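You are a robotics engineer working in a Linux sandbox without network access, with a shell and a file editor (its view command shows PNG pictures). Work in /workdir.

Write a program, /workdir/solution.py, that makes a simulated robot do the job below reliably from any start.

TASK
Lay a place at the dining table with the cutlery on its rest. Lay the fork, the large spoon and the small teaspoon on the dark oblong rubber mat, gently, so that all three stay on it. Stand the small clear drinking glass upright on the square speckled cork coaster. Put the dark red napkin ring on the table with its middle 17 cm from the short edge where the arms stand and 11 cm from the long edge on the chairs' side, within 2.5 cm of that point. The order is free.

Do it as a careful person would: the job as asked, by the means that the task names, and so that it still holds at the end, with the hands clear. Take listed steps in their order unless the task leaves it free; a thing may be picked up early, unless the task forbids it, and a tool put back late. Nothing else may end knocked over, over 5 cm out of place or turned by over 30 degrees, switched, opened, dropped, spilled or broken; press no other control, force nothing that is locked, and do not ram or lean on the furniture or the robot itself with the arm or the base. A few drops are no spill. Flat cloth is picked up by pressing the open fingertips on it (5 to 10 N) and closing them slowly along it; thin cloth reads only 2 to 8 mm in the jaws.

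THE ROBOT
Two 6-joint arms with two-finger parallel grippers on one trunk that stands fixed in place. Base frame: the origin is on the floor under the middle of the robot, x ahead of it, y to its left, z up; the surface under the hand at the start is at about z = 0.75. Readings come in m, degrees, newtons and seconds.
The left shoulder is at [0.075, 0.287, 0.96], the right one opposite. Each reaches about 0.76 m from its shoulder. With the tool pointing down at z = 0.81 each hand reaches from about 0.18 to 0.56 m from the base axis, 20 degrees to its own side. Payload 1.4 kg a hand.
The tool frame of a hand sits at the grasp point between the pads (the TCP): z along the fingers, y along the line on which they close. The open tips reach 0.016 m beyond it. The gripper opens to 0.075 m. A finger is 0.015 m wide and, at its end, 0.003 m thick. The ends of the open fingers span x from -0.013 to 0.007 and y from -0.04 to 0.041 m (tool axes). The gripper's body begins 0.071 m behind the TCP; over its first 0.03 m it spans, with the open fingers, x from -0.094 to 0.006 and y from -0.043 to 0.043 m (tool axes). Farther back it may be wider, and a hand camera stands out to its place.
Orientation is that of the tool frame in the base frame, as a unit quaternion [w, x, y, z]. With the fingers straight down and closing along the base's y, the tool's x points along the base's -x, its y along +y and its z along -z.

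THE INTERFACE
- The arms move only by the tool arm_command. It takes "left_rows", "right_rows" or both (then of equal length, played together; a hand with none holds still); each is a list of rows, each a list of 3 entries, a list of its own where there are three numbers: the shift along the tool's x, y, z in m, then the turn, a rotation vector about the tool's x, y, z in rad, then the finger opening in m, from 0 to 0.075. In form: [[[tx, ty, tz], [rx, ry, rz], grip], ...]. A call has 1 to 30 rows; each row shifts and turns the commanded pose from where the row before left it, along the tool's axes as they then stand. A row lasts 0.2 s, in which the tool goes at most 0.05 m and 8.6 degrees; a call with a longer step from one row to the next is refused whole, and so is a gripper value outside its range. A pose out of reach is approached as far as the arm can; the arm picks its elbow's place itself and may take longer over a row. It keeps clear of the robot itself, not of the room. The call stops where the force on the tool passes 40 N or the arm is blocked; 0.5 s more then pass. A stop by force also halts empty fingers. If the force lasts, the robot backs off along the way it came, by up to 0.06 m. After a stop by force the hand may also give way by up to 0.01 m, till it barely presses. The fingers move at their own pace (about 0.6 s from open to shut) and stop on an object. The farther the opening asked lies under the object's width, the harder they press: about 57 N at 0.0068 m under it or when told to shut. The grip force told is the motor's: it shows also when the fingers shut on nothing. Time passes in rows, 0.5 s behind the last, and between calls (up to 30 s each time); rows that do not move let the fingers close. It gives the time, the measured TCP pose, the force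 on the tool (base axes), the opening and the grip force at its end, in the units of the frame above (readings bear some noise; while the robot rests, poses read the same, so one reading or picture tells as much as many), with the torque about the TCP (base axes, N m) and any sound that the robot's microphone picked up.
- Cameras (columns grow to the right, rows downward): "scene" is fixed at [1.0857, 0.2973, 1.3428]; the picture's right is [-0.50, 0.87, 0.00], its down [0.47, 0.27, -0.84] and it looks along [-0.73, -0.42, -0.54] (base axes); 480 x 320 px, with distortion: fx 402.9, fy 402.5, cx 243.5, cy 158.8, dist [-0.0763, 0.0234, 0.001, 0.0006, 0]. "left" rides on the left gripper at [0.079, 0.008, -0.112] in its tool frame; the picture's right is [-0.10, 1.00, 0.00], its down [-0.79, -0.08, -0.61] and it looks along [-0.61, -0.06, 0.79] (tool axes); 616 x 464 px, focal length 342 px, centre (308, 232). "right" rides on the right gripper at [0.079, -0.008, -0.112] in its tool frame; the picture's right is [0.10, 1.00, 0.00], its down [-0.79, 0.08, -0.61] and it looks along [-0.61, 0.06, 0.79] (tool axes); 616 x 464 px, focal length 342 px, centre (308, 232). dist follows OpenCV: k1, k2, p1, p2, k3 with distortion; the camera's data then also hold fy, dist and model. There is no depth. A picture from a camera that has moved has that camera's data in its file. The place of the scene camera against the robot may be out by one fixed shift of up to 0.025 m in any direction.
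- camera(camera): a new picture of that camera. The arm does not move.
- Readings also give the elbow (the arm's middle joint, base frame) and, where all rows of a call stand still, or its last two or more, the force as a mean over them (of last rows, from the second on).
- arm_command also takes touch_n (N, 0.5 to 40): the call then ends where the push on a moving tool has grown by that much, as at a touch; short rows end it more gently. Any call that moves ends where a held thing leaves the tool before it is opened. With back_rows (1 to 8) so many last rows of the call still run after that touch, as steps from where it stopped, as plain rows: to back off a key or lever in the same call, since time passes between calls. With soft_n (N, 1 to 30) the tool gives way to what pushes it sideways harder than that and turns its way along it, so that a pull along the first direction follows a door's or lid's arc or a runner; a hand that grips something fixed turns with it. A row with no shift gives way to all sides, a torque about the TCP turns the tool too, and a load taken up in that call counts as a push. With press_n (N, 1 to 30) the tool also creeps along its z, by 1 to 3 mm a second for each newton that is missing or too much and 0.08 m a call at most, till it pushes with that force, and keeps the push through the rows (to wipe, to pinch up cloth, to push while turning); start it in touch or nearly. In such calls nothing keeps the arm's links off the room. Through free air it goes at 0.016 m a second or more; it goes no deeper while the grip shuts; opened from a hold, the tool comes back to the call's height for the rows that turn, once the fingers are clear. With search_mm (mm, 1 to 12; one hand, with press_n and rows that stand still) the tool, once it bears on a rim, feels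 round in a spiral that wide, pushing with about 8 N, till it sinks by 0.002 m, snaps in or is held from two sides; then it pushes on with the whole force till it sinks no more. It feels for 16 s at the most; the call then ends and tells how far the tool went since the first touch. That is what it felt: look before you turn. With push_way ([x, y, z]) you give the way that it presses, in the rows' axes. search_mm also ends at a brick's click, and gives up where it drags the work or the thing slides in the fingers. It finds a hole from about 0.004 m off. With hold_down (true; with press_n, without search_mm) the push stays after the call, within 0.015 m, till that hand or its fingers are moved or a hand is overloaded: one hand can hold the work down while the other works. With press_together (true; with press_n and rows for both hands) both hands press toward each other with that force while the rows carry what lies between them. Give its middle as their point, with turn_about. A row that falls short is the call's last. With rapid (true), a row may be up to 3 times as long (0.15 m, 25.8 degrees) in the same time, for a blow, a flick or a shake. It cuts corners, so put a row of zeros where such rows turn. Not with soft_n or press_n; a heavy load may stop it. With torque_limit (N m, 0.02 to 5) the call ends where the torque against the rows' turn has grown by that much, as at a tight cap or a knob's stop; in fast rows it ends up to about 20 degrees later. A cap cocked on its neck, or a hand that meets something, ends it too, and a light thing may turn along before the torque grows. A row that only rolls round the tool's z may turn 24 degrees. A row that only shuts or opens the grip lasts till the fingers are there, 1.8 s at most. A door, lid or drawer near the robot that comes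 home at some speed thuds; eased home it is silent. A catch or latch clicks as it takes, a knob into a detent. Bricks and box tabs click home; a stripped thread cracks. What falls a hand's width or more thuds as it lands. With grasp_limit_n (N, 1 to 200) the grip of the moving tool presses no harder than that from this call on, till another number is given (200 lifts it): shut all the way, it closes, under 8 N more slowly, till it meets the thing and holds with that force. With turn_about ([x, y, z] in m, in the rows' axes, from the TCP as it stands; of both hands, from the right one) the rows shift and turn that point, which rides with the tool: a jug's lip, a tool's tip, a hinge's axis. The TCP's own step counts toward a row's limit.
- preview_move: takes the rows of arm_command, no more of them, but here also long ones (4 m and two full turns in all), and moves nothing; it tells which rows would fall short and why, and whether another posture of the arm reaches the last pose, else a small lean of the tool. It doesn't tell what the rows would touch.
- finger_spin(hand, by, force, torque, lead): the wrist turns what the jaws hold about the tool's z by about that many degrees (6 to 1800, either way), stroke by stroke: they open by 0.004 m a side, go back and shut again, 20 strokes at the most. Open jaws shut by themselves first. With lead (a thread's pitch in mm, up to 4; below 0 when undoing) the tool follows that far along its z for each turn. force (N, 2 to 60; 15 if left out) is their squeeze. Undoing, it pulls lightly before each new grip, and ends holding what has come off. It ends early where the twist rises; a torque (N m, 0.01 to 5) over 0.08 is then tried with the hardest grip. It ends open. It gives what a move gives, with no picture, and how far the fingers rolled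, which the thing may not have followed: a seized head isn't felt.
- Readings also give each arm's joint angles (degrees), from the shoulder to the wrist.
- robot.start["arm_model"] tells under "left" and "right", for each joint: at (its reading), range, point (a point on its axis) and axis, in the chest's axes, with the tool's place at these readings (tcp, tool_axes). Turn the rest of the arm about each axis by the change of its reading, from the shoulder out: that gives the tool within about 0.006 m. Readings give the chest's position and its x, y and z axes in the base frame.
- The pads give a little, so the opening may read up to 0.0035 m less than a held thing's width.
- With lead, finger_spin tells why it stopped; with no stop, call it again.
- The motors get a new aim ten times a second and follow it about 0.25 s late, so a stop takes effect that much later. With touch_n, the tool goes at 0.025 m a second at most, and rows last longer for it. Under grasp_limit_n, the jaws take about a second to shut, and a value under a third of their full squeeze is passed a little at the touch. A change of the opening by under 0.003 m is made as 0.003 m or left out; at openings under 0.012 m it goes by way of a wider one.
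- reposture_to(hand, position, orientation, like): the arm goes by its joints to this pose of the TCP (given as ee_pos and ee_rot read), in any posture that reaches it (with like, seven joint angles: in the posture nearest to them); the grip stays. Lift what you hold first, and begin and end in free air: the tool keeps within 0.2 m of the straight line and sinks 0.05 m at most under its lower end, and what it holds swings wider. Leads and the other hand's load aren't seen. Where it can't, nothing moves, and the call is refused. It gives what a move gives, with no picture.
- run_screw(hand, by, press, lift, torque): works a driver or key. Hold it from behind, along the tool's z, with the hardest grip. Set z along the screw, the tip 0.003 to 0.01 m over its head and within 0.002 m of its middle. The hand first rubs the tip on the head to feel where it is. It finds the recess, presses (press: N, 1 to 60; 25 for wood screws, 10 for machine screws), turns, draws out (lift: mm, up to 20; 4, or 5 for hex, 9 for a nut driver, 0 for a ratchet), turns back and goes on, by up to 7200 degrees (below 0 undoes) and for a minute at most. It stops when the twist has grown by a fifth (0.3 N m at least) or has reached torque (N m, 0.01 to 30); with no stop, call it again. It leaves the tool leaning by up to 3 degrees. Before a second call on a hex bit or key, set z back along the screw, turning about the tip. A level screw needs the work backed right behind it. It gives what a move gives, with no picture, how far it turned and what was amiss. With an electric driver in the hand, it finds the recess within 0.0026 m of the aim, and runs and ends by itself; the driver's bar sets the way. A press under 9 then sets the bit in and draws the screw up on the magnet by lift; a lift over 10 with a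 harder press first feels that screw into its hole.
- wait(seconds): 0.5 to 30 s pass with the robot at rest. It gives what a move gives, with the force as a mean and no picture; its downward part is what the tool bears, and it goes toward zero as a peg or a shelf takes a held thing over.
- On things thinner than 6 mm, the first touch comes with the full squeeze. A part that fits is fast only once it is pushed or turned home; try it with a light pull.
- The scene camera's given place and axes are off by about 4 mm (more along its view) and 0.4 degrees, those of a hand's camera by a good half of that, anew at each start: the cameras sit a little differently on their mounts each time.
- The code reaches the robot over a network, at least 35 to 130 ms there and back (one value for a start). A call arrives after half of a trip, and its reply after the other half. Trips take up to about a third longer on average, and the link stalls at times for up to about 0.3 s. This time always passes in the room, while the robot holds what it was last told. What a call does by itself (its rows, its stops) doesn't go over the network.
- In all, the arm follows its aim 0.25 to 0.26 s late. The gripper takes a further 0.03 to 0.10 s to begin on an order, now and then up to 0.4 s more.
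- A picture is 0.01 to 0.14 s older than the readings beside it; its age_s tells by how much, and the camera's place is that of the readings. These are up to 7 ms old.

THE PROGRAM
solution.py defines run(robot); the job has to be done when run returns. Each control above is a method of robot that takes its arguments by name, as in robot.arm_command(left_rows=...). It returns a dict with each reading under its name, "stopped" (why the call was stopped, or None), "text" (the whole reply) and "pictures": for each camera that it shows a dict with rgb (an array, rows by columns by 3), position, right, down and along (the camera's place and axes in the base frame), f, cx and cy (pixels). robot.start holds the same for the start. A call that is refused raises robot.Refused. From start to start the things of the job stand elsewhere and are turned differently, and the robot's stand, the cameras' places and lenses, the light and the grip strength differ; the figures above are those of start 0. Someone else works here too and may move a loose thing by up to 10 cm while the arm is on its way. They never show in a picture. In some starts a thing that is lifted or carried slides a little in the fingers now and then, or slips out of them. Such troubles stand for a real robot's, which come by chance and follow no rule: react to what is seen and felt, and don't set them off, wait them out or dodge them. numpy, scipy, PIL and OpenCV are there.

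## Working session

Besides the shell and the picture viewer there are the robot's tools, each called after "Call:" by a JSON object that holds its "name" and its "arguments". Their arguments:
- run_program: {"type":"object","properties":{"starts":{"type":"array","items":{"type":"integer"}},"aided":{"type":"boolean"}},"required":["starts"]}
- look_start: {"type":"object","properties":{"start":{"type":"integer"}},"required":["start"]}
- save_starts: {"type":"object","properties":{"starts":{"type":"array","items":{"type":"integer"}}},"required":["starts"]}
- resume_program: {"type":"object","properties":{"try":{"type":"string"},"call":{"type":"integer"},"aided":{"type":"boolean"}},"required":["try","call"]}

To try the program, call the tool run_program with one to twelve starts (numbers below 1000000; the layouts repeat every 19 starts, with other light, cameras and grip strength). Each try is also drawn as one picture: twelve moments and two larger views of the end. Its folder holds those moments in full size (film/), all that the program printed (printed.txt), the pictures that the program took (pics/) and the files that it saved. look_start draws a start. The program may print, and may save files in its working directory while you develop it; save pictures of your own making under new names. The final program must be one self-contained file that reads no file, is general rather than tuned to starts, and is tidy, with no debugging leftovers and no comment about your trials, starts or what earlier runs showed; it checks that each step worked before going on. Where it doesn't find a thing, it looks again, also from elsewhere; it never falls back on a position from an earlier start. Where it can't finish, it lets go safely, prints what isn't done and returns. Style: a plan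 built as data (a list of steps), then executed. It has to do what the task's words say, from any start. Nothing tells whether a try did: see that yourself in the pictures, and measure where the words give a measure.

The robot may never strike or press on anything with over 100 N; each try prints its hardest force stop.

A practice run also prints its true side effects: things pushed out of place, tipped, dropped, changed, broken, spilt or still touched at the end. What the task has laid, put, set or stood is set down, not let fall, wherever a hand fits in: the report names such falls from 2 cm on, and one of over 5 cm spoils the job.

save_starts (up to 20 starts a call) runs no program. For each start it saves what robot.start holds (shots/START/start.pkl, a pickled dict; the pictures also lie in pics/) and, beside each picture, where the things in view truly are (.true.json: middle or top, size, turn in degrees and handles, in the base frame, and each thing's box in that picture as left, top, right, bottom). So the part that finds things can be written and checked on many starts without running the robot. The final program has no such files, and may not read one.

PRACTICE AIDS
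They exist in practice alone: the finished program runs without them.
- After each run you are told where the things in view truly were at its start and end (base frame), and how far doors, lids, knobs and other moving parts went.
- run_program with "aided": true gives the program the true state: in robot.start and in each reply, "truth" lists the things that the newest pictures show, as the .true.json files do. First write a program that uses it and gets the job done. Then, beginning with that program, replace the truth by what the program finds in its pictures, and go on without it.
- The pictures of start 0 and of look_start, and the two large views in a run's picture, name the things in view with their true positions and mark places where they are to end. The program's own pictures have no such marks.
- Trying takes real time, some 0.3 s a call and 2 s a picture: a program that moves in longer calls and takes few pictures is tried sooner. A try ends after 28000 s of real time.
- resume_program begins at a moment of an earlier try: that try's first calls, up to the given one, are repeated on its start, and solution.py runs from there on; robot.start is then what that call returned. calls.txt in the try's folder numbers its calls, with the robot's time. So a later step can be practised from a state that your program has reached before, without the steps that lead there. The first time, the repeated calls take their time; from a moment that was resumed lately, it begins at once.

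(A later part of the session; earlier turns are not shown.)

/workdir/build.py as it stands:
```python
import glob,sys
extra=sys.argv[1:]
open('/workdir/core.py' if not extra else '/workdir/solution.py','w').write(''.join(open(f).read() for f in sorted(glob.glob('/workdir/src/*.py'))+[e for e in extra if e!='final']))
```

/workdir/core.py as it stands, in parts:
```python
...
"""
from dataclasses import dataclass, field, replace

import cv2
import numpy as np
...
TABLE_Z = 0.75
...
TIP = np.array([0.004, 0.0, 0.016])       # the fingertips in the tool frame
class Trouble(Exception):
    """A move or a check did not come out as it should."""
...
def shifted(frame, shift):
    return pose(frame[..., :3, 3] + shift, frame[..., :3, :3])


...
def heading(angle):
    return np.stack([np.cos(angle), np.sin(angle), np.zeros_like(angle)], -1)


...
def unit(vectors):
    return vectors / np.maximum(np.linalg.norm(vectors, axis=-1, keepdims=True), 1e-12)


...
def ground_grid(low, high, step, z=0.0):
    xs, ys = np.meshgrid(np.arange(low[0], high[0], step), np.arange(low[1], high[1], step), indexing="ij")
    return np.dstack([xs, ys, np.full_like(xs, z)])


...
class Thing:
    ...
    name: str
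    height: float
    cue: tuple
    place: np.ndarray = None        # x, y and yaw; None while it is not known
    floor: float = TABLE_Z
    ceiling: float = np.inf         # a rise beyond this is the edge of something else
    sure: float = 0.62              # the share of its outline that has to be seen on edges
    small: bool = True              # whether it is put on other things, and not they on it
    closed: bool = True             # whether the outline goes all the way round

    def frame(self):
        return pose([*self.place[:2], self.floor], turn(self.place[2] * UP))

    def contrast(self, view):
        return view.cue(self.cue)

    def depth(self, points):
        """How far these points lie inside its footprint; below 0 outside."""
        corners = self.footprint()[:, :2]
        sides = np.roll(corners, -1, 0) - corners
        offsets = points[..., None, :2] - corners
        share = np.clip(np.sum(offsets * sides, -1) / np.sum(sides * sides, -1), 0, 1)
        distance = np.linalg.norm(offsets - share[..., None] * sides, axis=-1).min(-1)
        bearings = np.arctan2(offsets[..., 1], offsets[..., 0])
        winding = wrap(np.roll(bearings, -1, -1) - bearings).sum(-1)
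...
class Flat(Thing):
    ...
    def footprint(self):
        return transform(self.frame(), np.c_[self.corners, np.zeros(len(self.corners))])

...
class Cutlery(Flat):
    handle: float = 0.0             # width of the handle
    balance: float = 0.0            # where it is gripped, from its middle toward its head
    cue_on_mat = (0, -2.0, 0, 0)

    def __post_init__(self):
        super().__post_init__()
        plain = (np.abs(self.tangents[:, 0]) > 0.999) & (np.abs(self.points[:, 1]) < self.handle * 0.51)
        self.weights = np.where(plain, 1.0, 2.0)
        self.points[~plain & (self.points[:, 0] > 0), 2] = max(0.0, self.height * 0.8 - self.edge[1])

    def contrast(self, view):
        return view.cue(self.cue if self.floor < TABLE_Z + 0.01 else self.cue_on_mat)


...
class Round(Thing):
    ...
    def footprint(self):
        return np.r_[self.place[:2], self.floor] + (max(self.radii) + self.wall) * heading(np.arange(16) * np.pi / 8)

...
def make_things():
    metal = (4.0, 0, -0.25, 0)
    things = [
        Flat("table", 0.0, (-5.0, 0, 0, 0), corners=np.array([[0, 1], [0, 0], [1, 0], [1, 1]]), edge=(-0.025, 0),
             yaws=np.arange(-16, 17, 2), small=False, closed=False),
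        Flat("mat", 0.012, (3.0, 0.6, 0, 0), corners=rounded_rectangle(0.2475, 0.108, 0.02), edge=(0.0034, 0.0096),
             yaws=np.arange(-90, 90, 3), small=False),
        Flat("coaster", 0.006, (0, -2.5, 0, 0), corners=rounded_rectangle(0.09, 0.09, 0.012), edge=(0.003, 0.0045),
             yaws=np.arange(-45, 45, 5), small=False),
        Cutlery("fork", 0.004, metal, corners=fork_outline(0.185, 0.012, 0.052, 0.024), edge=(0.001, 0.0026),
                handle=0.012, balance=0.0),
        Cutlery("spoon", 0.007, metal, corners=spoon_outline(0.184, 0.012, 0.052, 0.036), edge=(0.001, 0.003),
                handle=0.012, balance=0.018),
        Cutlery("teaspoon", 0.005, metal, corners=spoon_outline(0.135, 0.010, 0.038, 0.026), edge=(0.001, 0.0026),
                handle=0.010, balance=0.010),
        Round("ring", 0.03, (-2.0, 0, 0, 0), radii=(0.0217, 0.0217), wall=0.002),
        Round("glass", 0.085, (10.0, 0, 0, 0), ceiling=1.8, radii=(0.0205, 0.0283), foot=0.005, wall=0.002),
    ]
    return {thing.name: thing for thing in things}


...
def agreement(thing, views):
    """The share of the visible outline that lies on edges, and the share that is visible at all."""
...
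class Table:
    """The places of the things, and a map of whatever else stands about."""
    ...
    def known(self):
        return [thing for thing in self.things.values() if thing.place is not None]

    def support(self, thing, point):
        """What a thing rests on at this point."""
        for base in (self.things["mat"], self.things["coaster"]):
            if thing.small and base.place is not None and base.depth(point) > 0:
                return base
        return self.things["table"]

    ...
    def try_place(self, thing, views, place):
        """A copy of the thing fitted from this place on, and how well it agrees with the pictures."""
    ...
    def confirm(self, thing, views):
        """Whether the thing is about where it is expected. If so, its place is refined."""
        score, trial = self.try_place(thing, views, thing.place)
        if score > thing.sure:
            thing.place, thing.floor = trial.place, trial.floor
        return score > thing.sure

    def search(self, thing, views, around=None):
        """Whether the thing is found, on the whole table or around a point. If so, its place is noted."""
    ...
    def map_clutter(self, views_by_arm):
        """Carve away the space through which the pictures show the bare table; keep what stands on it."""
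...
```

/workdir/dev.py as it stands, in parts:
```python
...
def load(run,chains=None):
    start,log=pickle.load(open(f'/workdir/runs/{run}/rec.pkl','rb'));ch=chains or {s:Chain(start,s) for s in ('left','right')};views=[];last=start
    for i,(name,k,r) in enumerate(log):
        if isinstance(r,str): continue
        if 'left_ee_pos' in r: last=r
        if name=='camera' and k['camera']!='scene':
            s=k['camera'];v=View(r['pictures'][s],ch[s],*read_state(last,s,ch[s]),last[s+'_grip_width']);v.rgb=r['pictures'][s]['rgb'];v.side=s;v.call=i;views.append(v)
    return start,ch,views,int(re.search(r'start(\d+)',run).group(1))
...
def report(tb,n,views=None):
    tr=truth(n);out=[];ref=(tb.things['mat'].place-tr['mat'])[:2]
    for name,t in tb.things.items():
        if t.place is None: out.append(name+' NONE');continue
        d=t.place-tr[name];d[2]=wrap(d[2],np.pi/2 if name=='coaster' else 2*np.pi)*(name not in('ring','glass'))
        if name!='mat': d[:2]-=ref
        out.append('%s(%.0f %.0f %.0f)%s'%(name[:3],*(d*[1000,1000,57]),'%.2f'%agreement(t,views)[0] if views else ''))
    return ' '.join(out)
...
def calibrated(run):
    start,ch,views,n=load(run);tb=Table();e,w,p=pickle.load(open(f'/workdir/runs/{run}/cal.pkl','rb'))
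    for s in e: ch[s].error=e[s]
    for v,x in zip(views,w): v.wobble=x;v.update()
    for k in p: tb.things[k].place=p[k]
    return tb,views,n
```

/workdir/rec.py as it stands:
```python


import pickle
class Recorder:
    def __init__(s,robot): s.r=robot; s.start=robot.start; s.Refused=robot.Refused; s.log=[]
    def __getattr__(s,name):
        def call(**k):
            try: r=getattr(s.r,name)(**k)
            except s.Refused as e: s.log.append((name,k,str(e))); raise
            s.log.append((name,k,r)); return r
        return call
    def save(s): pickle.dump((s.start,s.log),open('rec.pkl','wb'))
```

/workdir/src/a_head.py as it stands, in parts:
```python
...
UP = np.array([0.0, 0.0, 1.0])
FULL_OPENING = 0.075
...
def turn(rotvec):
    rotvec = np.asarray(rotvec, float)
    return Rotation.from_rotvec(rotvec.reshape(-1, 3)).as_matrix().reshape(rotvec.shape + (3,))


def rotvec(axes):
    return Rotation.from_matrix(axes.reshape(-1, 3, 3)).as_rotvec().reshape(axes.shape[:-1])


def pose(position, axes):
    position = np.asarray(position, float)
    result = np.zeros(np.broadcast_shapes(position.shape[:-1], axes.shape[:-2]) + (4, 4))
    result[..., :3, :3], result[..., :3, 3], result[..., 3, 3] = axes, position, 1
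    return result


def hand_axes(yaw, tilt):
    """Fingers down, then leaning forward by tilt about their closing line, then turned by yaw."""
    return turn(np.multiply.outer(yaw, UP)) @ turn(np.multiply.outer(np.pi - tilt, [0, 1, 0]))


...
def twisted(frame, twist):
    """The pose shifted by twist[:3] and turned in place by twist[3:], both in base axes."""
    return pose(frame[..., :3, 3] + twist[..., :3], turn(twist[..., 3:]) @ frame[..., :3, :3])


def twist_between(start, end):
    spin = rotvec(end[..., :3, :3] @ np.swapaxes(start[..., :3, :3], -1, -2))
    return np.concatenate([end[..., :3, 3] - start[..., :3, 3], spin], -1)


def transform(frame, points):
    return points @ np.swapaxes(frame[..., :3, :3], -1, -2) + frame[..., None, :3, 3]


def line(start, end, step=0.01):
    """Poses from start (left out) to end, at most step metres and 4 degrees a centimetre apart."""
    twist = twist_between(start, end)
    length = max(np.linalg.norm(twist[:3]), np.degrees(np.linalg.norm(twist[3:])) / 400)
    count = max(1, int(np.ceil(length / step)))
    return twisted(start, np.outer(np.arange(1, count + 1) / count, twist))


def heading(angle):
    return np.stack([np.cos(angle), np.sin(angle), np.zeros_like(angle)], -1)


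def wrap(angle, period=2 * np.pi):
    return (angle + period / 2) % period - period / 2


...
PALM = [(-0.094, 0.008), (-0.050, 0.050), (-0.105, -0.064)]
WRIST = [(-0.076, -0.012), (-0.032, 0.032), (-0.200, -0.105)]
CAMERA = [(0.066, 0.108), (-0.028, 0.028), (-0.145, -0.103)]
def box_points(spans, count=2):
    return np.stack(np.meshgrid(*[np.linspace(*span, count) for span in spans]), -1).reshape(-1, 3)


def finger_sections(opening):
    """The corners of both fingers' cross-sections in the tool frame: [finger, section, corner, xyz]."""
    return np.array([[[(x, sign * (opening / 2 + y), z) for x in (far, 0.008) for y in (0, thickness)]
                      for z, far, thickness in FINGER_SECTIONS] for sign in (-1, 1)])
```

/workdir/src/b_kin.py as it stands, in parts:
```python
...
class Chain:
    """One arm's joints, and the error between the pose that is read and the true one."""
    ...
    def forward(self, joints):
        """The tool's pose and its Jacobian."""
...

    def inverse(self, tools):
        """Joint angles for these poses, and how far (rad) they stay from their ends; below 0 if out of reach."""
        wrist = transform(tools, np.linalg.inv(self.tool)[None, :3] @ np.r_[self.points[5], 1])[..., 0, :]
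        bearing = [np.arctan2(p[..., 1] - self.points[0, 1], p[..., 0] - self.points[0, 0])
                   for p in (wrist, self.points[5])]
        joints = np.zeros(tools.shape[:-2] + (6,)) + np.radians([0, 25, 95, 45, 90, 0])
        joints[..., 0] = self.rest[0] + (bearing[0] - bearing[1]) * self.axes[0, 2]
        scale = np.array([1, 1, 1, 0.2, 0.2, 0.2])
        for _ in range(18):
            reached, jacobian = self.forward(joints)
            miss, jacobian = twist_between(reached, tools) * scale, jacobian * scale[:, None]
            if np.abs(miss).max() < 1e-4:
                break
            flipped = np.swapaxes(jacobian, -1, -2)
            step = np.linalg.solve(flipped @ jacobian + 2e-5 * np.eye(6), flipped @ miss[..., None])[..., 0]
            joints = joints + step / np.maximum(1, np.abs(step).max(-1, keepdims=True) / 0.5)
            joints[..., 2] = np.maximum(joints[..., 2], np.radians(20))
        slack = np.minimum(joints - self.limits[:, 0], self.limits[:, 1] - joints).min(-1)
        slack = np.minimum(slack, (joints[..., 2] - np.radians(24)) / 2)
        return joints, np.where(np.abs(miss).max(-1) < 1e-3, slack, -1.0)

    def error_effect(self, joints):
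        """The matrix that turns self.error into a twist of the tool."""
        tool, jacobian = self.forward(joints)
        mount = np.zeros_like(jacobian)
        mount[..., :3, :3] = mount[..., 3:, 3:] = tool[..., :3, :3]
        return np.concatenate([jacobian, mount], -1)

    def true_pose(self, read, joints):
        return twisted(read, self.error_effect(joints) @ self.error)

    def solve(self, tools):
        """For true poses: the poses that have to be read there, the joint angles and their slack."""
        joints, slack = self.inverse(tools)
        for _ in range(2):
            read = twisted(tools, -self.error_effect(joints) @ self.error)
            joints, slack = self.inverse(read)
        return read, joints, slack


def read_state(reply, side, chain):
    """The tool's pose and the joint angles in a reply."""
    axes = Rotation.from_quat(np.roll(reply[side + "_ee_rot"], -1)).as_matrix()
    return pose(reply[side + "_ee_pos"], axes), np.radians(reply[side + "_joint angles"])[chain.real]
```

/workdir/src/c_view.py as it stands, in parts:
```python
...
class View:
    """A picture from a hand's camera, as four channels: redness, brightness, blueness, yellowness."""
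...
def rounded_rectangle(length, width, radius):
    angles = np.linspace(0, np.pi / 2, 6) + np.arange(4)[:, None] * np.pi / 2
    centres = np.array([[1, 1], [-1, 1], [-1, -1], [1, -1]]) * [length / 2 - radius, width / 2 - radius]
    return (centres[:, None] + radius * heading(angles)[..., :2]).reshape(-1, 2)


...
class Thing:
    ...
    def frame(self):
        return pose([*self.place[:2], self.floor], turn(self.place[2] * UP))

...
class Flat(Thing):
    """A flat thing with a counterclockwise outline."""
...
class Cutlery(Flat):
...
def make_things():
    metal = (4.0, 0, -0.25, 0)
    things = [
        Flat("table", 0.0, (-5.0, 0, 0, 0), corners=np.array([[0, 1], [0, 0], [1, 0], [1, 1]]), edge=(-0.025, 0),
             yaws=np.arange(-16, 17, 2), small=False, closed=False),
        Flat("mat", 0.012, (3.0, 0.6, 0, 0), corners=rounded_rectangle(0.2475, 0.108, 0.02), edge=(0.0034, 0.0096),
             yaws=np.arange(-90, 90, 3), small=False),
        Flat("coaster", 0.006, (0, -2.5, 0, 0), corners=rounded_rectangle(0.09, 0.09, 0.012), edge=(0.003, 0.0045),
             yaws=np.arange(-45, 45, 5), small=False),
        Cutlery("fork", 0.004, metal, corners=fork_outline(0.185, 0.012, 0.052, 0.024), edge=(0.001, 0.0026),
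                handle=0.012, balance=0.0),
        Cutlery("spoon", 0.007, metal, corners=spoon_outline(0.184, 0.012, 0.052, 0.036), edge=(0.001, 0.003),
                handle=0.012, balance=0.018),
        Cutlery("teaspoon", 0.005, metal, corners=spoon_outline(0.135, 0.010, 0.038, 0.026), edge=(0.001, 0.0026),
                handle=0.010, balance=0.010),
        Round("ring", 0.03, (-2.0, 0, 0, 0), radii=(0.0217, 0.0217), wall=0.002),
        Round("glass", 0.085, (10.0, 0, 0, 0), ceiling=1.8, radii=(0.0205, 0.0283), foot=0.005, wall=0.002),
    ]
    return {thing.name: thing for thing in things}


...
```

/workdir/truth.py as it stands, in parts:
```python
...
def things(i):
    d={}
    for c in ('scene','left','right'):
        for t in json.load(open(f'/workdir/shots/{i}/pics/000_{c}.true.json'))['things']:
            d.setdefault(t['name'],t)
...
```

```bash
cd /workdir && python3 - <<'EOF'
s=open('src/c_view.py').read()
s=s.replace('''        Cutlery("fork"''','''        Flat("pill box", 0.022, (3.0, 0, 0, 0), corners=rounded_rectangle(0.21, 0.042, 0.003), edge=(0.001, 0.022),
             yaws=np.arange(-90, 90, 3), small=False),
        Cutlery("fork"''')
open('src/c_view.py','w').write(s)
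s=open('src/a_head.py').read()
s=s.replace('''def hand_axes(yaw, tilt):
    """Fingers down, then leaning forward by tilt about their closing line, then turned by yaw."""
    return turn(np.multiply.outer(yaw, UP)) @ turn(np.multiply.outer(np.pi - tilt, [0, 1, 0]))
''','''def hand_axes(yaw, tilt, roll=0.0):
    """Fingers down, leaning forward by tilt about their closing line, sideways by roll, and turned by yaw."""
    return (turn(np.multiply.outer(yaw, UP)) @ turn(np.multiply.outer(roll, [1, 0, 0]))
            @ turn(np.multiply.outer(np.pi - tilt, [0, 1, 0])))
''')
a=s.index("def line(");b=s.index("def heading")
s=s[:a]+'''def line(start, end):
    """Poses from start to end, at most 5 mm and 2 degrees apart."""
    twist = twist_between(start, end)
    return twisted(start, np.outer(np.linspace(0, 1, int(extent(twist) / 0.005) + 2), twist))


def extent(twist):
    """The length of a move, with 4 degrees counted as a centimetre."""
    return np.maximum(np.linalg.norm(twist[..., :3], axis=-1), np.linalg.norm(twist[..., 3:], axis=-1) / 7)


'''+s[b:]
s+='''

def hand_points(opening):
    """Points all over the hand, in the tool frame."""
    corners = finger_sections(opening)
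    rings = np.linspace(corners[:, :-1], corners[:, 1:], 3, endpoint=False)
    fingers = np.linspace(rings[..., :2, :], rings[..., 2:, :], 4).reshape(-1, 3)
    return np.vstack([fingers, box_points(PALM, 5), box_points(WRIST, 3), box_points(CAMERA, 4)])
'''
open('src/a_head.py','w').write(s)
s=open('src/b_kin.py').read()
s=s.replace('''        joints, slack = self.inverse(tools)
        for _ in range(2):
            read = twisted(tools, -self.error_effect(joints) @ self.error)
            joints, slack = self.inverse(read)
        return read, joints, slack
''','''        joints, slack = self.inverse(tools, rounds=6)
        for rounds in (2, 10):
            joints, slack = self.inverse(twisted(tools, -self.error_effect(joints) @ self.error), joints, rounds)
        return joints, slack

    def yaw(self, tool):
        """The hand's yaw, counted so that the wrist can turn from any one value straight to any other."""
        offset = tool[..., :2, 3] - self.points[0, :2]
        bearing = np.arctan2(offset[..., 1], offset[..., 0])
        return bearing + wrap(np.arctan2(-tool[..., 0, 1], tool[..., 1, 1]) - bearing)
''').replace('"""For true poses: the poses that have to be read there, the joint angles and their slack."""','"""For true poses: the joint angles that have to be read there, and their slack."""')
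s=s.replace('''    def inverse(self, tools):
        """Joint angles for these poses, and how far (rad) they stay from their ends; below 0 if out of reach."""
        wrist = transform(tools, np.linalg.inv(self.tool)[None, :3] @ np.r_[self.points[5], 1])[..., 0, :]
        bearing = [np.arctan2(p[..., 1] - self.points[0, 1], p[..., 0] - self.points[0, 0])
                   for p in (wrist, self.points[5])]
        joints = np.zeros(tools.shape[:-2] + (6,)) + np.radians([0, 25, 95, 45, 90, 0])
        joints[..., 0] = self.rest[0] + (bearing[0] - bearing[1]) * self.axes[0, 2]
        scale = np.array([1, 1, 1, 0.2, 0.2, 0.2])
        for _ in range(18):
''','''    def wrist(self, tools):
        """Where the wrist is, seen from the first joint."""
        local = np.linalg.inv(self.tool)[None, :3] @ np.r_[self.points[5], 1]
        return transform(tools, local)[..., 0, :] - self.points[0]

    def guess(self, tools):
        bearing, resting = (np.arctan2(wrist[..., 1], wrist[..., 0]) for wrist in map(self.wrist, (tools, self.tool)))
        joints = np.zeros(tools.shape[:-2] + (6,)) + np.radians([0, 25, 95, 45, 90, 0])
        joints[..., 0] = self.rest[0] + (bearing - resting) * self.axes[0, 2]
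        return joints

    def inverse(self, tools, joints=None, rounds=18):
        """Joint angles for these poses, and how far (rad) they stay from their ends; below 0 if out of reach."""
        joints = self.guess(tools) if joints is None else joints
        scale = np.array([1, 1, 1, 0.2, 0.2, 0.2])
        for _ in range(rounds):
''')
open('src/b_kin.py','w').write(s)
EOF
cat > src/e_arm.py <<'EOF'


# ---------------------------------------------------------------- an arm

class Arm:
    """Moves one hand along true poses and takes pictures with its camera."""

    FRICTION = np.radians([0.15, 0.5, 0.42, 0.33, 0.28, 0.33])      # how far each joint trails its aim

    def __init__(self, robot, side):
        self.robot, self.side, self.chain = robot, side, Chain(robot.start, side)
        self.note(robot.start)
        self.aim, self.grip = self.read, FULL_OPENING

    def note(self, reply):
        self.read, self.joints = read_state(reply, self.side, self.chain)
        self.opening = reply[self.side + "_grip_width"]

    @property
    def tool(self):
        return self.chain.true_pose(self.read, self.joints)

    def rows(self, aims):
        steps = np.linalg.inv(np.concatenate([self.aim[None], aims[:-1]])) @ aims
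        return {self.side + "_rows": [[step[:3, 3].tolist(), rotvec(step[:3, :3]).tolist(), self.grip]
                                      for step in steps]}

    def play(self, aims, **options):
        """Send the hand through these poses (as read). Returns why it stopped early, or None."""
        lead_in = line(self.aim, aims[0])[3:-1:3] if extent(twist_between(self.aim, aims[0])) > 0.02 else aims[:0]
        for part in np.array_split(np.concatenate([lead_in, aims]), (len(lead_in) + len(aims) + 29) // 30):
            reply = self.robot.arm_command(**self.rows(part), **options)
            self.note(reply)
            stopped = reply["stopped"] or next((key for key in reply if "out of reach" in key), None)
            self.aim = self.read if stopped else part[-1]
            if stopped:
                return stopped
        return None

    def aims(self, path, step):
        """Aims along a path of true poses: eased in and out, and ahead of each joint by its friction."""
        lengths = np.r_[0, np.cumsum(extent(twist_between(path[:-1], path[1:])) + 1e-9)]
        count = int(lengths[-1] / step) + 3
        paces = np.minimum(np.minimum(np.arange(count), np.arange(count)[::-1]) + 1, 3)
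        marks = np.r_[0, np.cumsum(paces)] / paces.sum() * lengths[-1]
        joints = np.array([np.interp(marks, lengths, joint) for joint in self.chain.solve(path)[0].T]).T
        return self.chain.forward(joints[1:] + self.FRICTION * np.clip(np.diff(joints, axis=0) / 5e-4, -1, 1))[0]

    def can_follow(self, path):
        """Whether the robot finds this path in reach and clear of its own body."""
        return "every row is in reach" in self.robot.preview_move(
            **self.rows(self.aims(path, max(0.02, len(path) * 0.005 / 24))))

    def follow(self, path, step=0.019, **options):
        return self.play(self.aims(path, step), **options)

    def settle(self, target, within=0.0015):
        """Correct the aim until the hand rests at this true pose. Returns how far it is off."""
        wanted = self.chain.solve(target)[0]
        for _ in range(4):
            if extent(twist_between(self.tool, target)) < within:
                break
            reached, aimed = self.chain.inverse(np.array([self.read, self.aim]))[0]
            miss, lead = wanted - reached, aimed - reached
            push = np.sign(miss) * np.maximum(self.FRICTION, lead * np.sign(miss))
            if self.play(self.chain.forward(wanted + np.where(np.abs(miss) > 1e-3, push, lead)[None])[0]):
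                break
        return extent(twist_between(self.tool, target))

    def set_grip(self, opening, **options):
        self.grip = float(opening)
        return self.play(np.array([self.aim] * 2), **options)

    def look(self):
        self.note(self.robot.wait(seconds=0.5))
        picture = self.robot.camera(camera=self.side)["pictures"][self.side]
        return View(picture, self.chain, self.read, self.joints, self.opening)
EOF
python3 build.py; python3 - <<'EOF'
import sys;sys.path.insert(0,'/workdir')
from dev import *
tb,views,n=calibrated('006_start19');ch=views[0].chain
g=np.array(np.meshgrid(np.arange(0.25,0.75,0.03),[0.0,0.15,0.3],np.arange(-120,91,15),[0,15,30,45],indexing='ij')).reshape(4,-1).T
T=pose(np.c_[g[:,:2],np.full(len(g),.79)],hand_axes(np.radians(g[:,2]),np.radians(g[:,3])))
t0=time.time();q,s=ch.solve(T);print(len(T),time.time()-t0,(s>0.02).sum())
q0,s0=ch.inverse(T);
for _ in range(3): q0,s0=ch.inverse(twisted(T,-ch.error_effect(q0)@ch.error))
print((s0>0.02).sum(),((s0>0.02)!=(s>0.02)).sum(),np.abs(q-q0)[(s>0.02)&(s0>0.02)].max())
e=twist_between(ch.true_pose(ch.forward(q)[0],q),T)[s>0.02];print(np.abs(e).max(0)*1000)
d=[np.linalg.norm(twist_between(ch.forward(v.chain.inverse(v.read)[0])[0],v.read)[:3]) for v in views[:7]];print(np.array(d)*1e3)
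EOF
```

```text
3060 0.1646592617034912 1848
1848 0 0.000904407304560706
[0.  0.  0.  0.1 0.1 0.2]
[0.  0.1 0.1 0.  0.  0.  0. ]
```

```bash
cd /workdir && cat > src/f_plan.py <<'EOF'


# ---------------------------------------------------------------- planning

class Space:
    """How much room there is around any point, with some things left out."""

    BEAM_X, BEAM_HEIGHT = 0.16, 0.16        # the beam that carries the arms

    def __init__(self, table, without=()):
        self.low, self.cell = np.r_[table.LOW, TABLE_Z], table.CELL
        heights = np.where(table.grid[..., 0] < table.things["table"].place[0] + 0.01, 0, table.clutter)
        heights[table.grid[..., 0] < self.BEAM_X] = self.BEAM_HEIGHT
        for thing in table.known():
            if thing.closed and thing not in without:
                cells = np.int32((thing.footprint()[:, 1::-1] - table.LOW[::-1]) / self.cell * 16)
                top = thing.floor + thing.height - TABLE_Z
                heights = np.maximum(heights, cv2.fillPoly(np.zeros_like(heights), [cells], top, shift=4))
        layers = [np.ones(heights.shape)]
        for level in np.arange(self.cell / 4, 0.24, self.cell):
            solid = np.uint8(heights > level)
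            outside, inside = (cv2.distanceTransform(part, cv2.DIST_L2, 5) for part in (1 - solid, solid))
            layers.append(np.minimum((outside - inside) * self.cell, np.maximum(layers[-1], 0) + self.cell))
        self.room = np.dstack(layers[1:])

    def clearance(self, points):
        """The least room around these points (along their last axis but one)."""
        cells = np.clip(np.round((points - self.low) / self.cell).astype(int), 0, np.array(self.room.shape) - 1)
        return self.room[cells[..., 0], cells[..., 1], cells[..., 2]].min(-1)


def shortfall(value, wanted):
    return np.maximum(0, 1 - value / wanted) ** 2


def backed_off(hands, distance=0.08):
    return shifted(hands, unit(UP - hands[..., :3, 2]) * distance)


def grasps(thing):
    """Hand poses that grip the thing where it is, and how awkward each is."""
    if isinstance(thing, Cutlery):
        yaw, tilt, roll, shift = (axis.ravel() for axis in np.meshgrid(
            [0, 180], [-12, 0, 8, 16, 24, 32], [-18, -12, -6, 0, 6, 12, 18], [-0.025, -0.012, 0, 0.012]))
        axes = hand_axes(thing.place[2] + np.radians(yaw), np.radians(tilt), np.radians(roll))
        points = transform(thing.frame(), np.outer(thing.balance + shift, [1, 0, 0]))
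        points[:, 2] += 0.004 * np.abs(axes[:, 2, 0]) + thing.handle / 2 * np.abs(axes[:, 2, 1])
        return pose(points - axes @ TIP, axes), (tilt / 25) ** 2 + (roll / 8) ** 2 + (shift / 0.02) ** 2
    yaw, tilt = (axis.ravel() for axis in np.meshgrid(np.arange(-180, 180, 10), np.arange(0, 58, 7)))
    axes = hand_axes(np.radians(yaw), np.radians(tilt))
    height = max(0.021, thing.height - 0.027)
    return pose(np.r_[thing.place[:2], thing.floor + height] + 0.002 * axes[..., 0] * -1, axes), (tilt / 40) ** 2


def pose_costs(arm, hands, space, opening):
    """How hard it is for the arm to come down to each of these poses; infinite where it cannot."""
    slack = arm.chain.solve(np.array([hands, backed_off(hands)]))[1].min(0)
    span = np.linalg.norm(arm.chain.wrist(hands)[:, :2], axis=1)
    costs, fine = np.full(len(hands), np.inf), (slack > 0.015) & (span > 0.14)
    points = hand_points(opening)
    room = np.min([space.clearance(transform(backed_off(hands[fine], distance), points))
                   for distance in (0, 0.025, 0.05, 0.08)], 0)
    above = transform(hands[fine], points[points[:, 2] < -0.05])[..., 2].min(-1) - TABLE_Z - 0.012
    costs[fine] = np.where((room > -0.012) & (above > 0.008), 0, np.inf) + (
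        8 * shortfall(room, 0.022) + 8 * shortfall(above, 0.025) + 2 * shortfall(slack[fine], 0.12)
        + 20 * shortfall(span[fine], 0.22))
    return costs


def best_transfer(arm, table, thing, goals, hands=None):
    """The cost and the hand's poses at both ends of the easiest way to take the thing to one of the goals."""
    costs = np.zeros(1)
    if hands is None:
        hands, costs = grasps(thing)
        around = Space(table, (thing, table.support(thing, thing.place)))
        costs = costs + pose_costs(arm, hands, around, thing.width + thing.play)
        best = np.argsort(costs)[:min(100, np.isfinite(costs).sum())]
        hands, costs = hands[best], costs[best]
    if not len(hands) or not len(goals):
        return np.inf, None, None
    ends = goals[:, None] @ np.linalg.inv(thing.frame()) @ hands
    around = Space(table, (thing, table.support(thing, goals[0, :3, 3])))
    costs = costs + pose_costs(arm, ends.reshape(-1, 4, 4), around, thing.width + 0.012).reshape(ends.shape[:2])
    costs += 0.15 * np.abs(arm.chain.yaw(ends) - arm.chain.yaw(hands))
    goal, grasp = np.unravel_index(np.argmin(costs), costs.shape)
    return costs[goal, grasp], hands[grasp], ends[goal, grasp]


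def routes(arm, end, space, points, margin):
    """Paths of the hand to a pose that are in reach and have room, the best first."""
    start, found = arm.tool, []
    spin = (arm.chain.yaw(end) - arm.chain.yaw(start)) * UP
    lean = rotvec(turn(-spin) @ end[:3, :3] @ start[:3, :3].T)
    aside = np.cross(UP, end[:3, 3] - start[:3, 3])
    length = max(np.linalg.norm(end[:3, 3] - start[:3, 3]), np.linalg.norm(spin + lean) / 7)
    share = np.linspace(0, 1, int(length / 0.005) + 2)[:, None]
    for lift, bow in product((None, 0, 0.015, 0.03, 0.05, 0.075, 0.1, 0.13), (0, -0.12, 0.12, -0.25, 0.25)):
        places = start[:3, 3] + share * (end[:3, 3] - start[:3, 3]) + bow * np.sin(np.pi * share) * aside
        if lift is not None:
            places[:, 2] = max(start[2, 3], end[2, 3]) + lift
        across = pose(places, turn(share * spin) @ turn(share * lean) @ start[:3, :3])
        path = np.concatenate([line(start, across[0])[:-1], across, line(across[-1], end)[1:]])
        room = space.clearance(transform(path[::2], points))
        if room.min() > min(0.004, room[0], room[-1]) - 0.003:
            detour = 0 if lift is None else 0.1 + 8 * lift
            found.append((shortfall(room, margin).sum() * 2 + detour + 1.5 * abs(bow), path))
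    for _, path in sorted(found, key=lambda pair: pair[0]):
        if arm.chain.solve(path)[1][3:].min(initial=1) > 0:
            yield path
EOF
cat > src/g_job.py <<'EOF'


# ---------------------------------------------------------------- the steps of the job

@dataclass
class Lay:
    """Lay a piece of cutlery along a base, if possible at spot: toward its own head, and to the base's left."""

    thing: str
    base: str
    spot: tuple

    def __str__(self):
        return f"the {self.thing} on the {self.base}"

    def holds(self, table):
        thing, base = table.things[self.thing], table.things[self.base]
        return thing.place is not None and base.place is not None and base.depth(thing.footprint()).min() > -0.002

    def goals(self, table):
        """The roomiest place on the base for each way round."""
        thing, base = table.things[self.thing], table.things[self.base]
        others = [other for other in table.known() if other.small and other is not thing
                  and base.depth(other.footprint()).max() > -0.02]
        spots = ground_grid((-0.05, -0.04), (0.051, 0.041), 0.002, base.height)[::2].reshape(-1, 3)
        goals = []
        for way in (1, -1):
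            frames = base.frame() @ pose(spots, turn(np.arccos(way) * UP))
            points = transform(frames, np.vstack([thing.points[::4, :2], thing.corners[::3]]) @ np.eye(2, 3))
            room = np.min([base.depth(points) - 0.002] + [-other.depth(points) for other in others], 0).min(-1)
            astray = np.abs(spots[:, :2] * [way, np.sign(np.cos(base.place[2]))] - self.spot) @ [0.02, 0.7]
            best = np.argmax(np.minimum(room, 0.009) - astray - (room < 0.002) * (0.1 - 20 * room))
            goals += [frames[best]] * bool(room[best] > -0.004)
        return np.array(goals)


@dataclass
class Stand:
    """Stand a round thing on a base, at spot in the base's own axes."""

    thing: str
    base: str
    spot: tuple
    within: float

    def __str__(self):
        return f"the {self.thing} at its place on the {self.base}"

    def point(self, table):
        base = table.things[self.base]
        return transform(base.frame(), np.array([[*self.spot, base.height]]))[0]

    def holds(self, table):
        thing, base = table.things[self.thing], table.things[self.base]
        return (thing.place is not None and base.place is not None
                and np.linalg.norm(thing.place[:2] - self.point(table)[:2]) < self.within)

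    def goals(self, table):
        """The nearest free place, at any yaw."""
        thing = table.things[self.thing]
        shifts = np.vstack([[0, 0, 0], 0.7 * self.within * heading(np.arange(8) * np.pi / 4)])
        points = self.point(table) + shifts
        room = Space(table, (thing, table.things[self.base])).clearance(points[:, None]) - thing.width / 2
        best = np.argmax(np.minimum(room, 0.008))
        return pose(points[best], turn(np.outer(np.radians(np.arange(0, 360, 10)), UP)))[:36 * (room[best] > 0.002)]


PLAN = [
    Lay("spoon", "mat", spot=(0.018, -0.028)),
    Lay("fork", "mat", spot=(-0.022, 0.002)),
    Lay("teaspoon", "mat", spot=(0.0, 0.032)),
    Stand("ring", "table", spot=(0.17, 0.11), within=0.014),
    Stand("glass", "coaster", spot=(0.0, 0.0), within=0.013),
]

# Where each hand looks from (x, y, z, yaw, tilt). The last place is also where it waits.
SURVEY = {
    "left": [(0.25, 0.13, 0.99, -10, 0), (0.43, 0.10, 0.94, -10, 25), (0.54, 0.16, 0.93, -75, 25),
             (0.57, 0.23, 0.93, -45, 25), (0.48, 0.28, 0.93, -30, 12), (0.34, 0.24, 0.93, -45, 25),
             (0.27, 0.29, 0.98, -10, 0)],
    "right": [(0.25, -0.16, 1.00, 0, 0), (0.34, -0.02, 0.93, 45, 20), (0.46, 0.03, 0.93, 10, 25),
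              (0.36, -0.04, 0.93, -30, 25), (0.42, -0.20, 0.95, 15, 10), (0.24, -0.29, 0.98, 10, 0)],
}


def lookout(x, y, z, yaw, tilt):
    return pose([x, y, z], hand_axes(np.radians(yaw), np.radians(tilt)))


class Job:
    """Carries out the steps with both arms."""

    def __init__(self, robot):
        self.arms = [Arm(robot, side) for side in SURVEY]
        self.table = Table()
        self.held = None            # the thing in a hand, and its pose in that hand's frame

    # -- moving

    def swing(self, arm, end):
        """Move the empty hand high above the table."""
        joints = arm.chain.inverse(np.array([arm.read, end]))[0]
        stopped = arm.follow(arm.chain.true_pose(*(lambda path: (arm.chain.forward(path)[0], path))(
            np.linspace(*joints, 60))), step=0.024)
        if stopped:
            raise Trouble(f"the {arm.side} arm was stopped: {stopped}")

    def travel(self, arm, end):
        """Move the hand and what it holds to a pose, clear of everything."""
        points, without = hand_points(max(arm.grip, arm.opening)), ()
        if self.held:
            thing, hold = self.held
            outline = transform(np.linalg.inv(thing.frame()), thing.footprint())
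            points, without = np.vstack([points, transform(hold, outline)]), (thing,)
        for path in islice(routes(arm, end, Space(self.table, without), points, 0.018 if self.held else 0.035), 6):
            if arm.can_follow(path):
                dev("travel", arm.side, len(path), "top %.3f" % path[:, 2, 3].max())  #DEV
                stopped = arm.follow(path, step=0.016 if self.held else 0.024)
                if stopped:
                    raise Trouble(f"the {arm.side} arm was stopped: {stopped}")
                return
            dev("preview refuses", arm.robot.log[-1][2]["text"][:300])  #DEV
        raise Trouble(f"no free way was found for the {arm.side} arm")

    def park(self, arm):
        rest = lookout(*SURVEY[arm.side][-1])
        if extent(twist_between(arm.tool, rest)) > 0.04:
            self.travel(arm, rest)

    def make_way(self, arm):
        for other in self.arms:
            if other is not arm:
                self.park(other)

    # -- looking

    def survey(self):
        self.swing(self.arms[1], lookout(*SURVEY["right"][-1]))
        views_by_arm = []
        for arm in self.arms:
            arm.grip = 0.004
            views_by_arm.append([])
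            for place in SURVEY[arm.side]:
                self.swing(arm, lookout(*place))
                views_by_arm[-1].append(arm.look())
        self.table.survey(views_by_arm)

    def find(self, thing, arm):
        """Look for a thing from where the hand is."""
        view = arm.look()
        dev("find", thing.name, "%.2f" % self.table.try_place(thing, [view], thing.place)[0], "%.2f/%.2f" % agreement(thing, [view]), np.round((self.table.try_place(thing, [view], thing.place)[1].place - thing.place) * [1000, 1000, 57], 1))  #DEV
        if not (self.table.confirm(thing, [view]) or self.table.search(thing, [view], thing.place)):
            raise Trouble(f"the {thing.name} is not where it was")

    # -- taking and setting down

    def relay_goals(self, thing):
        """A free place on the table within easy reach of both arms."""
        points = ground_grid((0.26, -0.2), (0.5, 0.2), 0.01, TABLE_Z).reshape(-1, 3)
        room = np.minimum(Space(self.table, (thing,)).clearance(points[:, None]),
                          self.table.things["table"].depth(points)) - thing.size / 2
        spans = np.max([np.linalg.norm(points[:, :2] - arm.chain.points[0, :2], axis=1) for arm in self.arms], 0)
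        best = np.argmin(spans + 0.3 * shortfall(room, 0.03) + (room < 0.004))
        return pose(points[best], turn(np.outer(np.radians(np.arange(0, 360, 10)), UP)))

    def choose(self, step):
        """The easiest way to go on with a step: its cost, the arm, the grasp, and the goals if it is a relay."""
        thing, goals = self.table.things[step.thing], step.goals(self.table)
        options = [(*best_transfer(arm, self.table, thing, goals)[:2], arm, None) for arm in self.arms]
        if len(goals) and min(option[0] for option in options) > 4:
            relay = self.relay_goals(thing)
            if np.linalg.norm(relay[0, :2, 3] - thing.place[:2]) > 0.04:
                for arm in self.arms:
                    cost, grasp, _ = best_transfer(arm, self.table, thing, relay)
                    options.append((cost + 2.5, grasp, arm, relay))
        dev("choose", step.thing, ["%.1f" % o[0] for o in options])  #DEV
        return min(options, key=lambda option: option[0])

    def take(self, arm, thing, grasp):
        """Grip the thing and lift it a little. False if it turns out to lie elsewhere."""
        self.make_way(arm)
        arm.grip = min(FULL_OPENING, thing.width + thing.play)
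        self.travel(arm, backed_off(grasp))
        before = thing.frame()
        self.find(thing, arm)
        if extent(twist_between(before, thing.frame())) > 0.015:
            return False
        grasp = thing.frame() @ np.linalg.inv(before) @ grasp
        near = backed_off(grasp, 0.012 if isinstance(thing, Cutlery) else 0.04)
        arm.follow(line(arm.tool, near))
        dev("near", state(arm, near))  #DEV
        arm.settle(near)
        dev("settled", state(arm, near))  #DEV
        self.table.try_place(thing, [arm.look()], thing.place)  #DEV
        if isinstance(thing, Cutlery):
            r = arm.follow(line(arm.tool, shifted(grasp, -0.004 * UP)), step=0.005)
        else:
            r = arm.follow(line(arm.tool, grasp), step=0.008)
            arm.settle(grasp, 0.002)
        dev("down", r, state(arm, grasp))  #DEV
        arm.set_grip(0, grasp_limit_n=thing.squeeze)
        dev("shut", state(arm, grasp))  #DEV
        if abs(arm.opening - thing.width) > 0.006:
            raise Trouble(f"the {thing.name} was not gripped")
        hold = np.linalg.inv(arm.tool) @ thing.frame()
        self.held = thing, hold
        r = arm.follow(line(arm.tool, shifted(arm.tool, 0.028 * UP)), step=0.008)
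        dev("lifted", r, state(arm, grasp))  #DEV
        arm.look()  #DEV
        return True

    def put(self, arm, step, relay):
        thing, hold = self.held
        for _ in range(3):
            goals = step.goals(self.table) if relay is None else relay
            cost, _, end = best_transfer(arm, self.table, thing, goals, (thing.frame() @ np.linalg.inv(hold))[None])
            if not np.isfinite(cost):
                raise Trouble(f"the {thing.name} cannot be set down at its place")
            above = shifted(end, 0.022 * UP)
            self.travel(arm, above)
            base = self.table.things[step.base]
            if relay is not None or not base.closed:
                break
            before = base.frame()
            self.find(base, arm)
            if extent(twist_between(before, base.frame())) < 0.01:
                end = base.frame() @ np.linalg.inv(before) @ end
                break
        near = shifted(end, 0.008 * UP)
        arm.follow(line(arm.tool, near), step=0.008)
        arm.settle(near)
        dev("near", state(arm, near))  #DEV
        r = arm.follow(line(arm.tool, shifted(end, -0.002 * UP)), step=0.004)
        dev("down", r, state(arm, end))  #DEV
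        placed = arm.tool @ hold
        arm.set_grip(min(FULL_OPENING, thing.width + 0.012))
        self.held = None
        thing.place, thing.floor = np.r_[placed[:2, 3], np.arctan2(placed[1, 0], placed[0, 0])], (end @ hold)[2, 3]
        arm.follow(line(arm.tool, backed_off(end)), step=0.012)
        self.find(thing, arm)


def run(robot):
    robot = Recorder(robot)  #DEV
    job = Job(robot)
    try:
        job.survey()
        dev({t.name: np.round(t.place[:2], 3).tolist() for t in job.table.known()})  #DEV
        for _ in range(12):
            pending = [step for step in PLAN if not step.holds(job.table)]
            if not pending:
                break
            options = []
            for step in pending:
                options.append((*job.choose(step), step))
                if options[-1][0] < 4:
                    break
            cost, grasp, arm, relay, step = min(options, key=lambda option: option[0])
            dev("==", step.thing, arm.side, "relay" if relay is not None else "", "yaw %.0f" % np.degrees(arm.chain.yaw(grasp)), "tilt %.0f" % np.degrees(np.arccos(-grasp[2, 2])))  #DEV
            if job.take(arm, job.table.things[step.thing], grasp):
                job.put(arm, step, relay)
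        for arm in job.arms:
            job.park(arm)
    except Trouble as trouble:
        print("Not done:", trouble)
    finally:  #DEV
        robot.save()  #DEV
EOF
cat >> rec.py <<'EOF'
def dev(*a): print(*a)
def state(arm,target):
    t=twist_between(target,arm.tool);r=next(x[2] for x in arm.robot.log[::-1] if not isinstance(x[2],str) and 'left_ee_pos' in x[2])
    return 'd%s r%s F%s w%.1f'%(np.round(t[:3]*1000,1).tolist(),np.round(np.degrees(t[3:]),1).tolist(),np.round(r[arm.side+'_ft_force']).astype(int).tolist(),arm.opening*1000)
EOF
python3 - <<'EOF'
s=open('/workdir/src/a_head.py').read()
s=s.replace("from dataclasses import dataclass, field, replace\n","from dataclasses import dataclass, field, replace\nfrom itertools import islice, product\n")
open('/workdir/src/a_head.py','w').write(s)
s=open('/workdir/src/c_view.py').read()
s=s.replace("""    closed: bool = True             # whether the outline goes all the way round
""","""    closed: bool = True             # whether the outline goes all the way round
    width: float = 0.0              # between the jaws
    play: float = 0.022             # how much wider the jaws open for it
    squeeze: float = 200.0          # the limit of the grip's force

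    @property
    def size(self):
        return 2 * np.linalg.norm(self.footprint()[:, :2] - self.place[:2], axis=1).max()
""")
s=s.replace("    handle: float = 0.0             # width of the handle\n","").replace("self.handle","self.width").replace("handle=0.01","width=0.01")
s=s.replace("radii=(0.0217, 0.0217), wall=0.002)","radii=(0.0217, 0.0217), wall=0.002, width=0.044, squeeze=25)").replace("foot=0.005, wall=0.002)","foot=0.005, wall=0.002,\n              width=0.056, squeeze=25)")
open('/workdir/src/c_view.py','w').write(s)
s=open('/workdir/src/f_plan.py').read().replace("thing.handle","thing.width").replace(" + 0.002 * axes[..., 0] * -1"," - 0.002 * axes[..., 0]")
open('/workdir/src/f_plan.py','w').write(s)
open('/workdir/build.py','w').write('''import glob,sys
mode=sys.argv[1] if len(sys.argv)>1 else 'core'
text=''.join(open(f).read() for f in sorted(glob.glob('/workdir/src/*.py')))
dev=text+open('/workdir/rec.py').read()
open('/workdir/core.py','w').write(dev)
if mode=='dev': open('/workdir/solution.py','w').write(dev+''.join(open(f).read() for f in sys.argv[2:]))
if mode=='final': open('/workdir/solution.py','w').write(''.join(l for l in text.splitlines(True) if '#DEV' not in l))
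''')
s=open('/workdir/dev.py').read().replace("if t.place is None: out.append","if name not in tr: continue\n        if t.place is None: out.append")
open('/workdir/dev.py','w').write(s)
EOF
python3 build.py; cat > t20.py <<'EOF'
from dev import *
class FakeRobot:
    def __init__(s,start): s.start=start
for run in sorted(glob.glob('runs/006*')):
    tb,views,n=calibrated(run[5:]);start,_=pickle.load(open(run+'/rec.pkl','rb'));by=[[v for v in views if v.side==s] for s in ('left','right')]
    print(n,'pill',tb.search(tb.things['pill box'],views));tb.map_clutter(by)
    job=Job(FakeRobot(start));job.table=tb
    for a,b in zip(job.arms,by): a.chain=b[0].chain
    C.dev=lambda *a:None
    for it in range(7):
        pending=[s for s in PLAN if not s.holds(tb)];t0=time.time()
        if not pending: break
        options=[]
        for step in pending:
            options.append((*job.choose(step),step))
            if options[-1][0]<4: break
        cost,grasp,arm,relay,step=min(options,key=lambda o:o[0]);th=tb.things[step.thing]
        if not np.isfinite(cost): print('stuck');break
        c,_,end=best_transfer(arm,tb,th,step.goals(tb) if relay is None else relay,grasp[None])
        placed=end@np.linalg.inv(grasp)@th.frame();th.place,th.floor=np.r_[placed[:2,3],np.arctan2(placed[1,0],placed[0,0])],placed[2,3]
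        print('  ',step.thing,arm.side,'relay' if relay is not None else '','cost %.1f (%.1f) yaw %.0f->%.0f tilt %.0f roll %.0f'%(cost,c,np.degrees(arm.chain.yaw(grasp)),np.degrees(arm.chain.yaw(end)),np.degrees(np.arcsin(-grasp[2,0])),np.degrees(grasp[2,1])),np.round((th.place[:2]-tb.things['mat'].place[:2])*1000),'%.1fs'%(time.time()-t0))
EOF
python3 t20.py
```

```text
19 pill True
   spoon right  cost 0.0 (0.0) yaw -0->-1 tilt 0 roll 0 [-18. -26.] 0.6s
   fork right  cost 3.3 (3.2) yaw -1->-1 tilt 8 roll 0 [22.  4.] 0.8s
   teaspoon right relay cost 3.2 (0.0) yaw -1->-0 tilt 16 roll 0 [ -79. -156.] 1.5s
   ring right  cost 0.5 (0.0) yaw 80->99 tilt 28 roll 0 [  -7. -187.] 1.4s
   teaspoon left relay cost 2.8 (0.1) yaw -180->-140 tilt -12 roll 0 [ 41. 144.] 1.5s
   glass left  cost 1.6 (0.1) yaw -40->-61 tilt 49 roll 0 [-111.  167.] 1.0s
   teaspoon left  cost 4.7 (3.6) yaw -140->-1 tilt 8 roll -6 [-1. 32.] 1.0s
20 pill True
   spoon right  cost 0.0 (0.0) yaw -0->-1 tilt 0 roll 0 [-19. -26.] 0.6s
   fork right  cost 3.2 (3.2) yaw -1->-1 tilt 0 roll 0 [22.  4.] 0.7s
   teaspoon left relay cost 2.8 (0.2) yaw -1->-60 tilt 8 roll 0 [ 84. 269.] 2.2s
   ring right  cost 0.4 (0.0) yaw 40->40 tilt 21 roll 0 [  -8. -178.] 1.6s
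   teaspoon left relay cost 2.6 (0.0) yaw -60->-60 tilt 8 roll 0 [ 84. 129.] 1.4s
   glass left  cost 0.7 (0.0) yaw -30->-26 tilt 28 roll 0 [-26. 209.] 1.4s
   teaspoon right  cost 5.0 (2.0) yaw 120->-1 tilt 16 roll -12 [-1. 32.] 1.0s
22 pill True
   spoon right  cost 0.0 (0.0) yaw 0->-1 tilt 0 roll 0 [-18. -26.] 0.5s
   fork right  cost 1.8 (1.7) yaw -1->-1 tilt 8 roll 0 [22.  4.] 0.7s
   teaspoon left relay cost 3.4 (0.2) yaw -1->-60 tilt 16 roll 0 [ -81. -151.] 1.4s
   teaspoon right  cost 3.7 (3.6) yaw 120->-1 tilt 8 roll 0 [-2. 32.] 0.9s
   ring left  cost 1.5 (0.7) yaw 40->-59 tilt 35 roll 0 [  -7. -177.] 0.4s
   glass left  cost 0.8 (0.1) yaw -30->-54 tilt 35 roll 0 [-108.  161.] 0.5s
45 pill True
   spoon right  cost 0.0 (0.0) yaw 1->0 tilt 0 roll 0 [-18. -26.] 0.5s
   fork right  cost 3.2 (3.2) yaw 0->0 tilt 0 roll 0 [22.  4.] 0.7s
   ring right  cost 0.5 (0.0) yaw -0->-4 tilt 28 roll 0 [  -3. -178.] 2.1s
   glass left  cost 0.0 (0.0) yaw 40->43 tilt 0 roll 0 [-94. 189.] 2.1s
   teaspoon left  cost 3.4 (3.3) yaw 9->0 tilt 8 roll 0 [-2. 32.] 0.9s
50 pill True
   spoon right  cost 0.0 (0.0) yaw -1->-1 tilt 0 roll 0 [-19. -26.] 0.5s
   fork right  cost 3.2 (3.2) yaw -1->-1 tilt 0 roll 0 [22.  4.] 0.7s
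   teaspoon left  cost 3.7 (3.2) yaw -0->-1 tilt 8 roll 0 [-1. 32.] 0.9s
   ring left  cost 0.5 (0.1) yaw -30->-51 tilt 28 roll 0 [  -7. -177.] 0.8s
   glass left  cost 0.4 (0.1) yaw -70->-103 tilt 21 roll 0 [-118.  165.] 0.7s
52 pill True
   spoon right  cost 0.0 (0.0) yaw -1->-1 tilt 0 roll 0 [-18. -26.] 0.6s
   fork left  cost 1.7 (1.7) yaw -1->-1 tilt 0 roll 0 [22.  4.] 0.8s
   teaspoon left  cost 3.8 (3.4) yaw 43->-1 tilt 16 roll 0 [ 2. 32.] 1.0s
   ring left  cost 0.3 (0.0) yaw -90->-95 tilt 21 roll 0 [  -6. -179.] 1.0s
   glass left  cost 0.6 (0.1) yaw 20->60 tilt 28 roll 0 [-69. 196.] 0.6s
```

```bash
cd /workdir && python3 - <<'EOF'
s=open('src/f_plan.py').read()
s=s.replace('''    def clearance(self, points):
        """The least room around these points (along their last axis but one)."""''','''    def clearance(self, points, allowance=0.0):
        """The least room around these points (along their last axis but one)."""''')
s=s.replace("return self.room[cells[..., 0], cells[..., 1], cells[..., 2]].min(-1)","return (self.room[cells[..., 0], cells[..., 1], cells[..., 2]] + allowance).min(-1)")
s=s.replace("""    room = np.min([space.clearance(transform(backed_off(hands[fine], distance), points))
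""","""    nimble = np.interp(points[:, 2], [-0.01, 0.01], [0, 0.01])       # the fingertips need less room than the rest
    room = np.min([space.clearance(transform(backed_off(hands[fine], distance), points), nimble)
""")
open('src/f_plan.py','w').write(s)
s=open('src/g_job.py').read()
s=s.replace("for option in options) > 4:","for option in options) > 6:").replace("cost + 2.5, grasp","cost + 4, grasp")
open('src/g_job.py','w').write(s)
EOF
python3 build.py dev; python3 t20.py | grep -v '^   spoon'
```

```text
19 pill True
   fork right  cost 0.4 (0.3) yaw -1->-1 tilt 8 roll 0 [22.  4.] 0.9s
   teaspoon left  cost 3.3 (1.1) yaw -1->-1 tilt 0 roll -12 [-41.  31.] 1.1s
   ring right  cost 0.5 (0.0) yaw 30->29 tilt 28 roll 0 [  -7. -177.] 0.9s
   glass left  cost 1.6 (0.1) yaw -40->-61 tilt 49 roll 0 [-111.  167.] 0.4s
20 pill True
   fork right  cost 0.3 (0.3) yaw -1->-1 tilt 0 roll 0 [22.  4.] 0.8s
   teaspoon left  cost 3.7 (1.1) yaw -1->-1 tilt 16 roll -12 [-41.  31.] 1.1s
   ring right  cost 0.4 (0.0) yaw 40->40 tilt 21 roll 0 [  -8. -178.] 1.2s
   glass left  cost 0.7 (0.0) yaw -30->-26 tilt 28 roll 0 [-26. 209.] 0.8s
22 pill True
   fork right  cost 0.1 (0.0) yaw -1->-1 tilt 8 roll 0 [22.  4.] 0.8s
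   teaspoon left  cost 3.3 (1.1) yaw -1->-1 tilt 0 roll -12 [-42.  31.] 0.9s
   ring left  cost 1.5 (0.7) yaw 40->-59 tilt 35 roll 0 [  -7. -177.] 0.5s
   glass left  cost 0.8 (0.1) yaw -30->-54 tilt 35 roll 0 [-108.  161.] 0.5s
45 pill True
   fork right  cost 0.3 (0.3) yaw 0->0 tilt 0 roll 0 [22.  4.] 0.8s
   teaspoon left  cost 1.9 (0.4) yaw 9->0 tilt 16 roll 6 [-2. 32.] 0.9s
   ring right  cost 0.5 (0.0) yaw -0->-4 tilt 28 roll 0 [  -3. -178.] 0.9s
   glass left  cost 0.0 (0.0) yaw 40->43 tilt 0 roll 0 [-94. 189.] 0.9s
50 pill True
   fork right  cost 0.3 (0.3) yaw -1->-1 tilt 0 roll 0 [22.  4.] 0.8s
   teaspoon left  cost 0.8 (0.3) yaw -0->-1 tilt 8 roll 0 [-1. 32.] 1.0s
   ring left  cost 0.5 (0.1) yaw -30->-51 tilt 28 roll 0 [  -7. -177.] 0.8s
   glass left  cost 0.4 (0.1) yaw -70->-103 tilt 21 roll 0 [-118.  165.] 0.7s
52 pill True
   fork left  cost 0.0 (0.0) yaw -1->-1 tilt 0 roll 0 [22.  4.] 0.8s
   teaspoon left  cost 0.8 (0.4) yaw 43->-1 tilt 16 roll 0 [ 2. 32.] 1.0s
   ring left  cost 0.3 (0.0) yaw -90->-95 tilt 21 roll 0 [  -6. -179.] 0.9s
   glass left  cost 0.6 (0.1) yaw 20->60 tilt 28 roll 0 [-69. 196.] 0.6s
```

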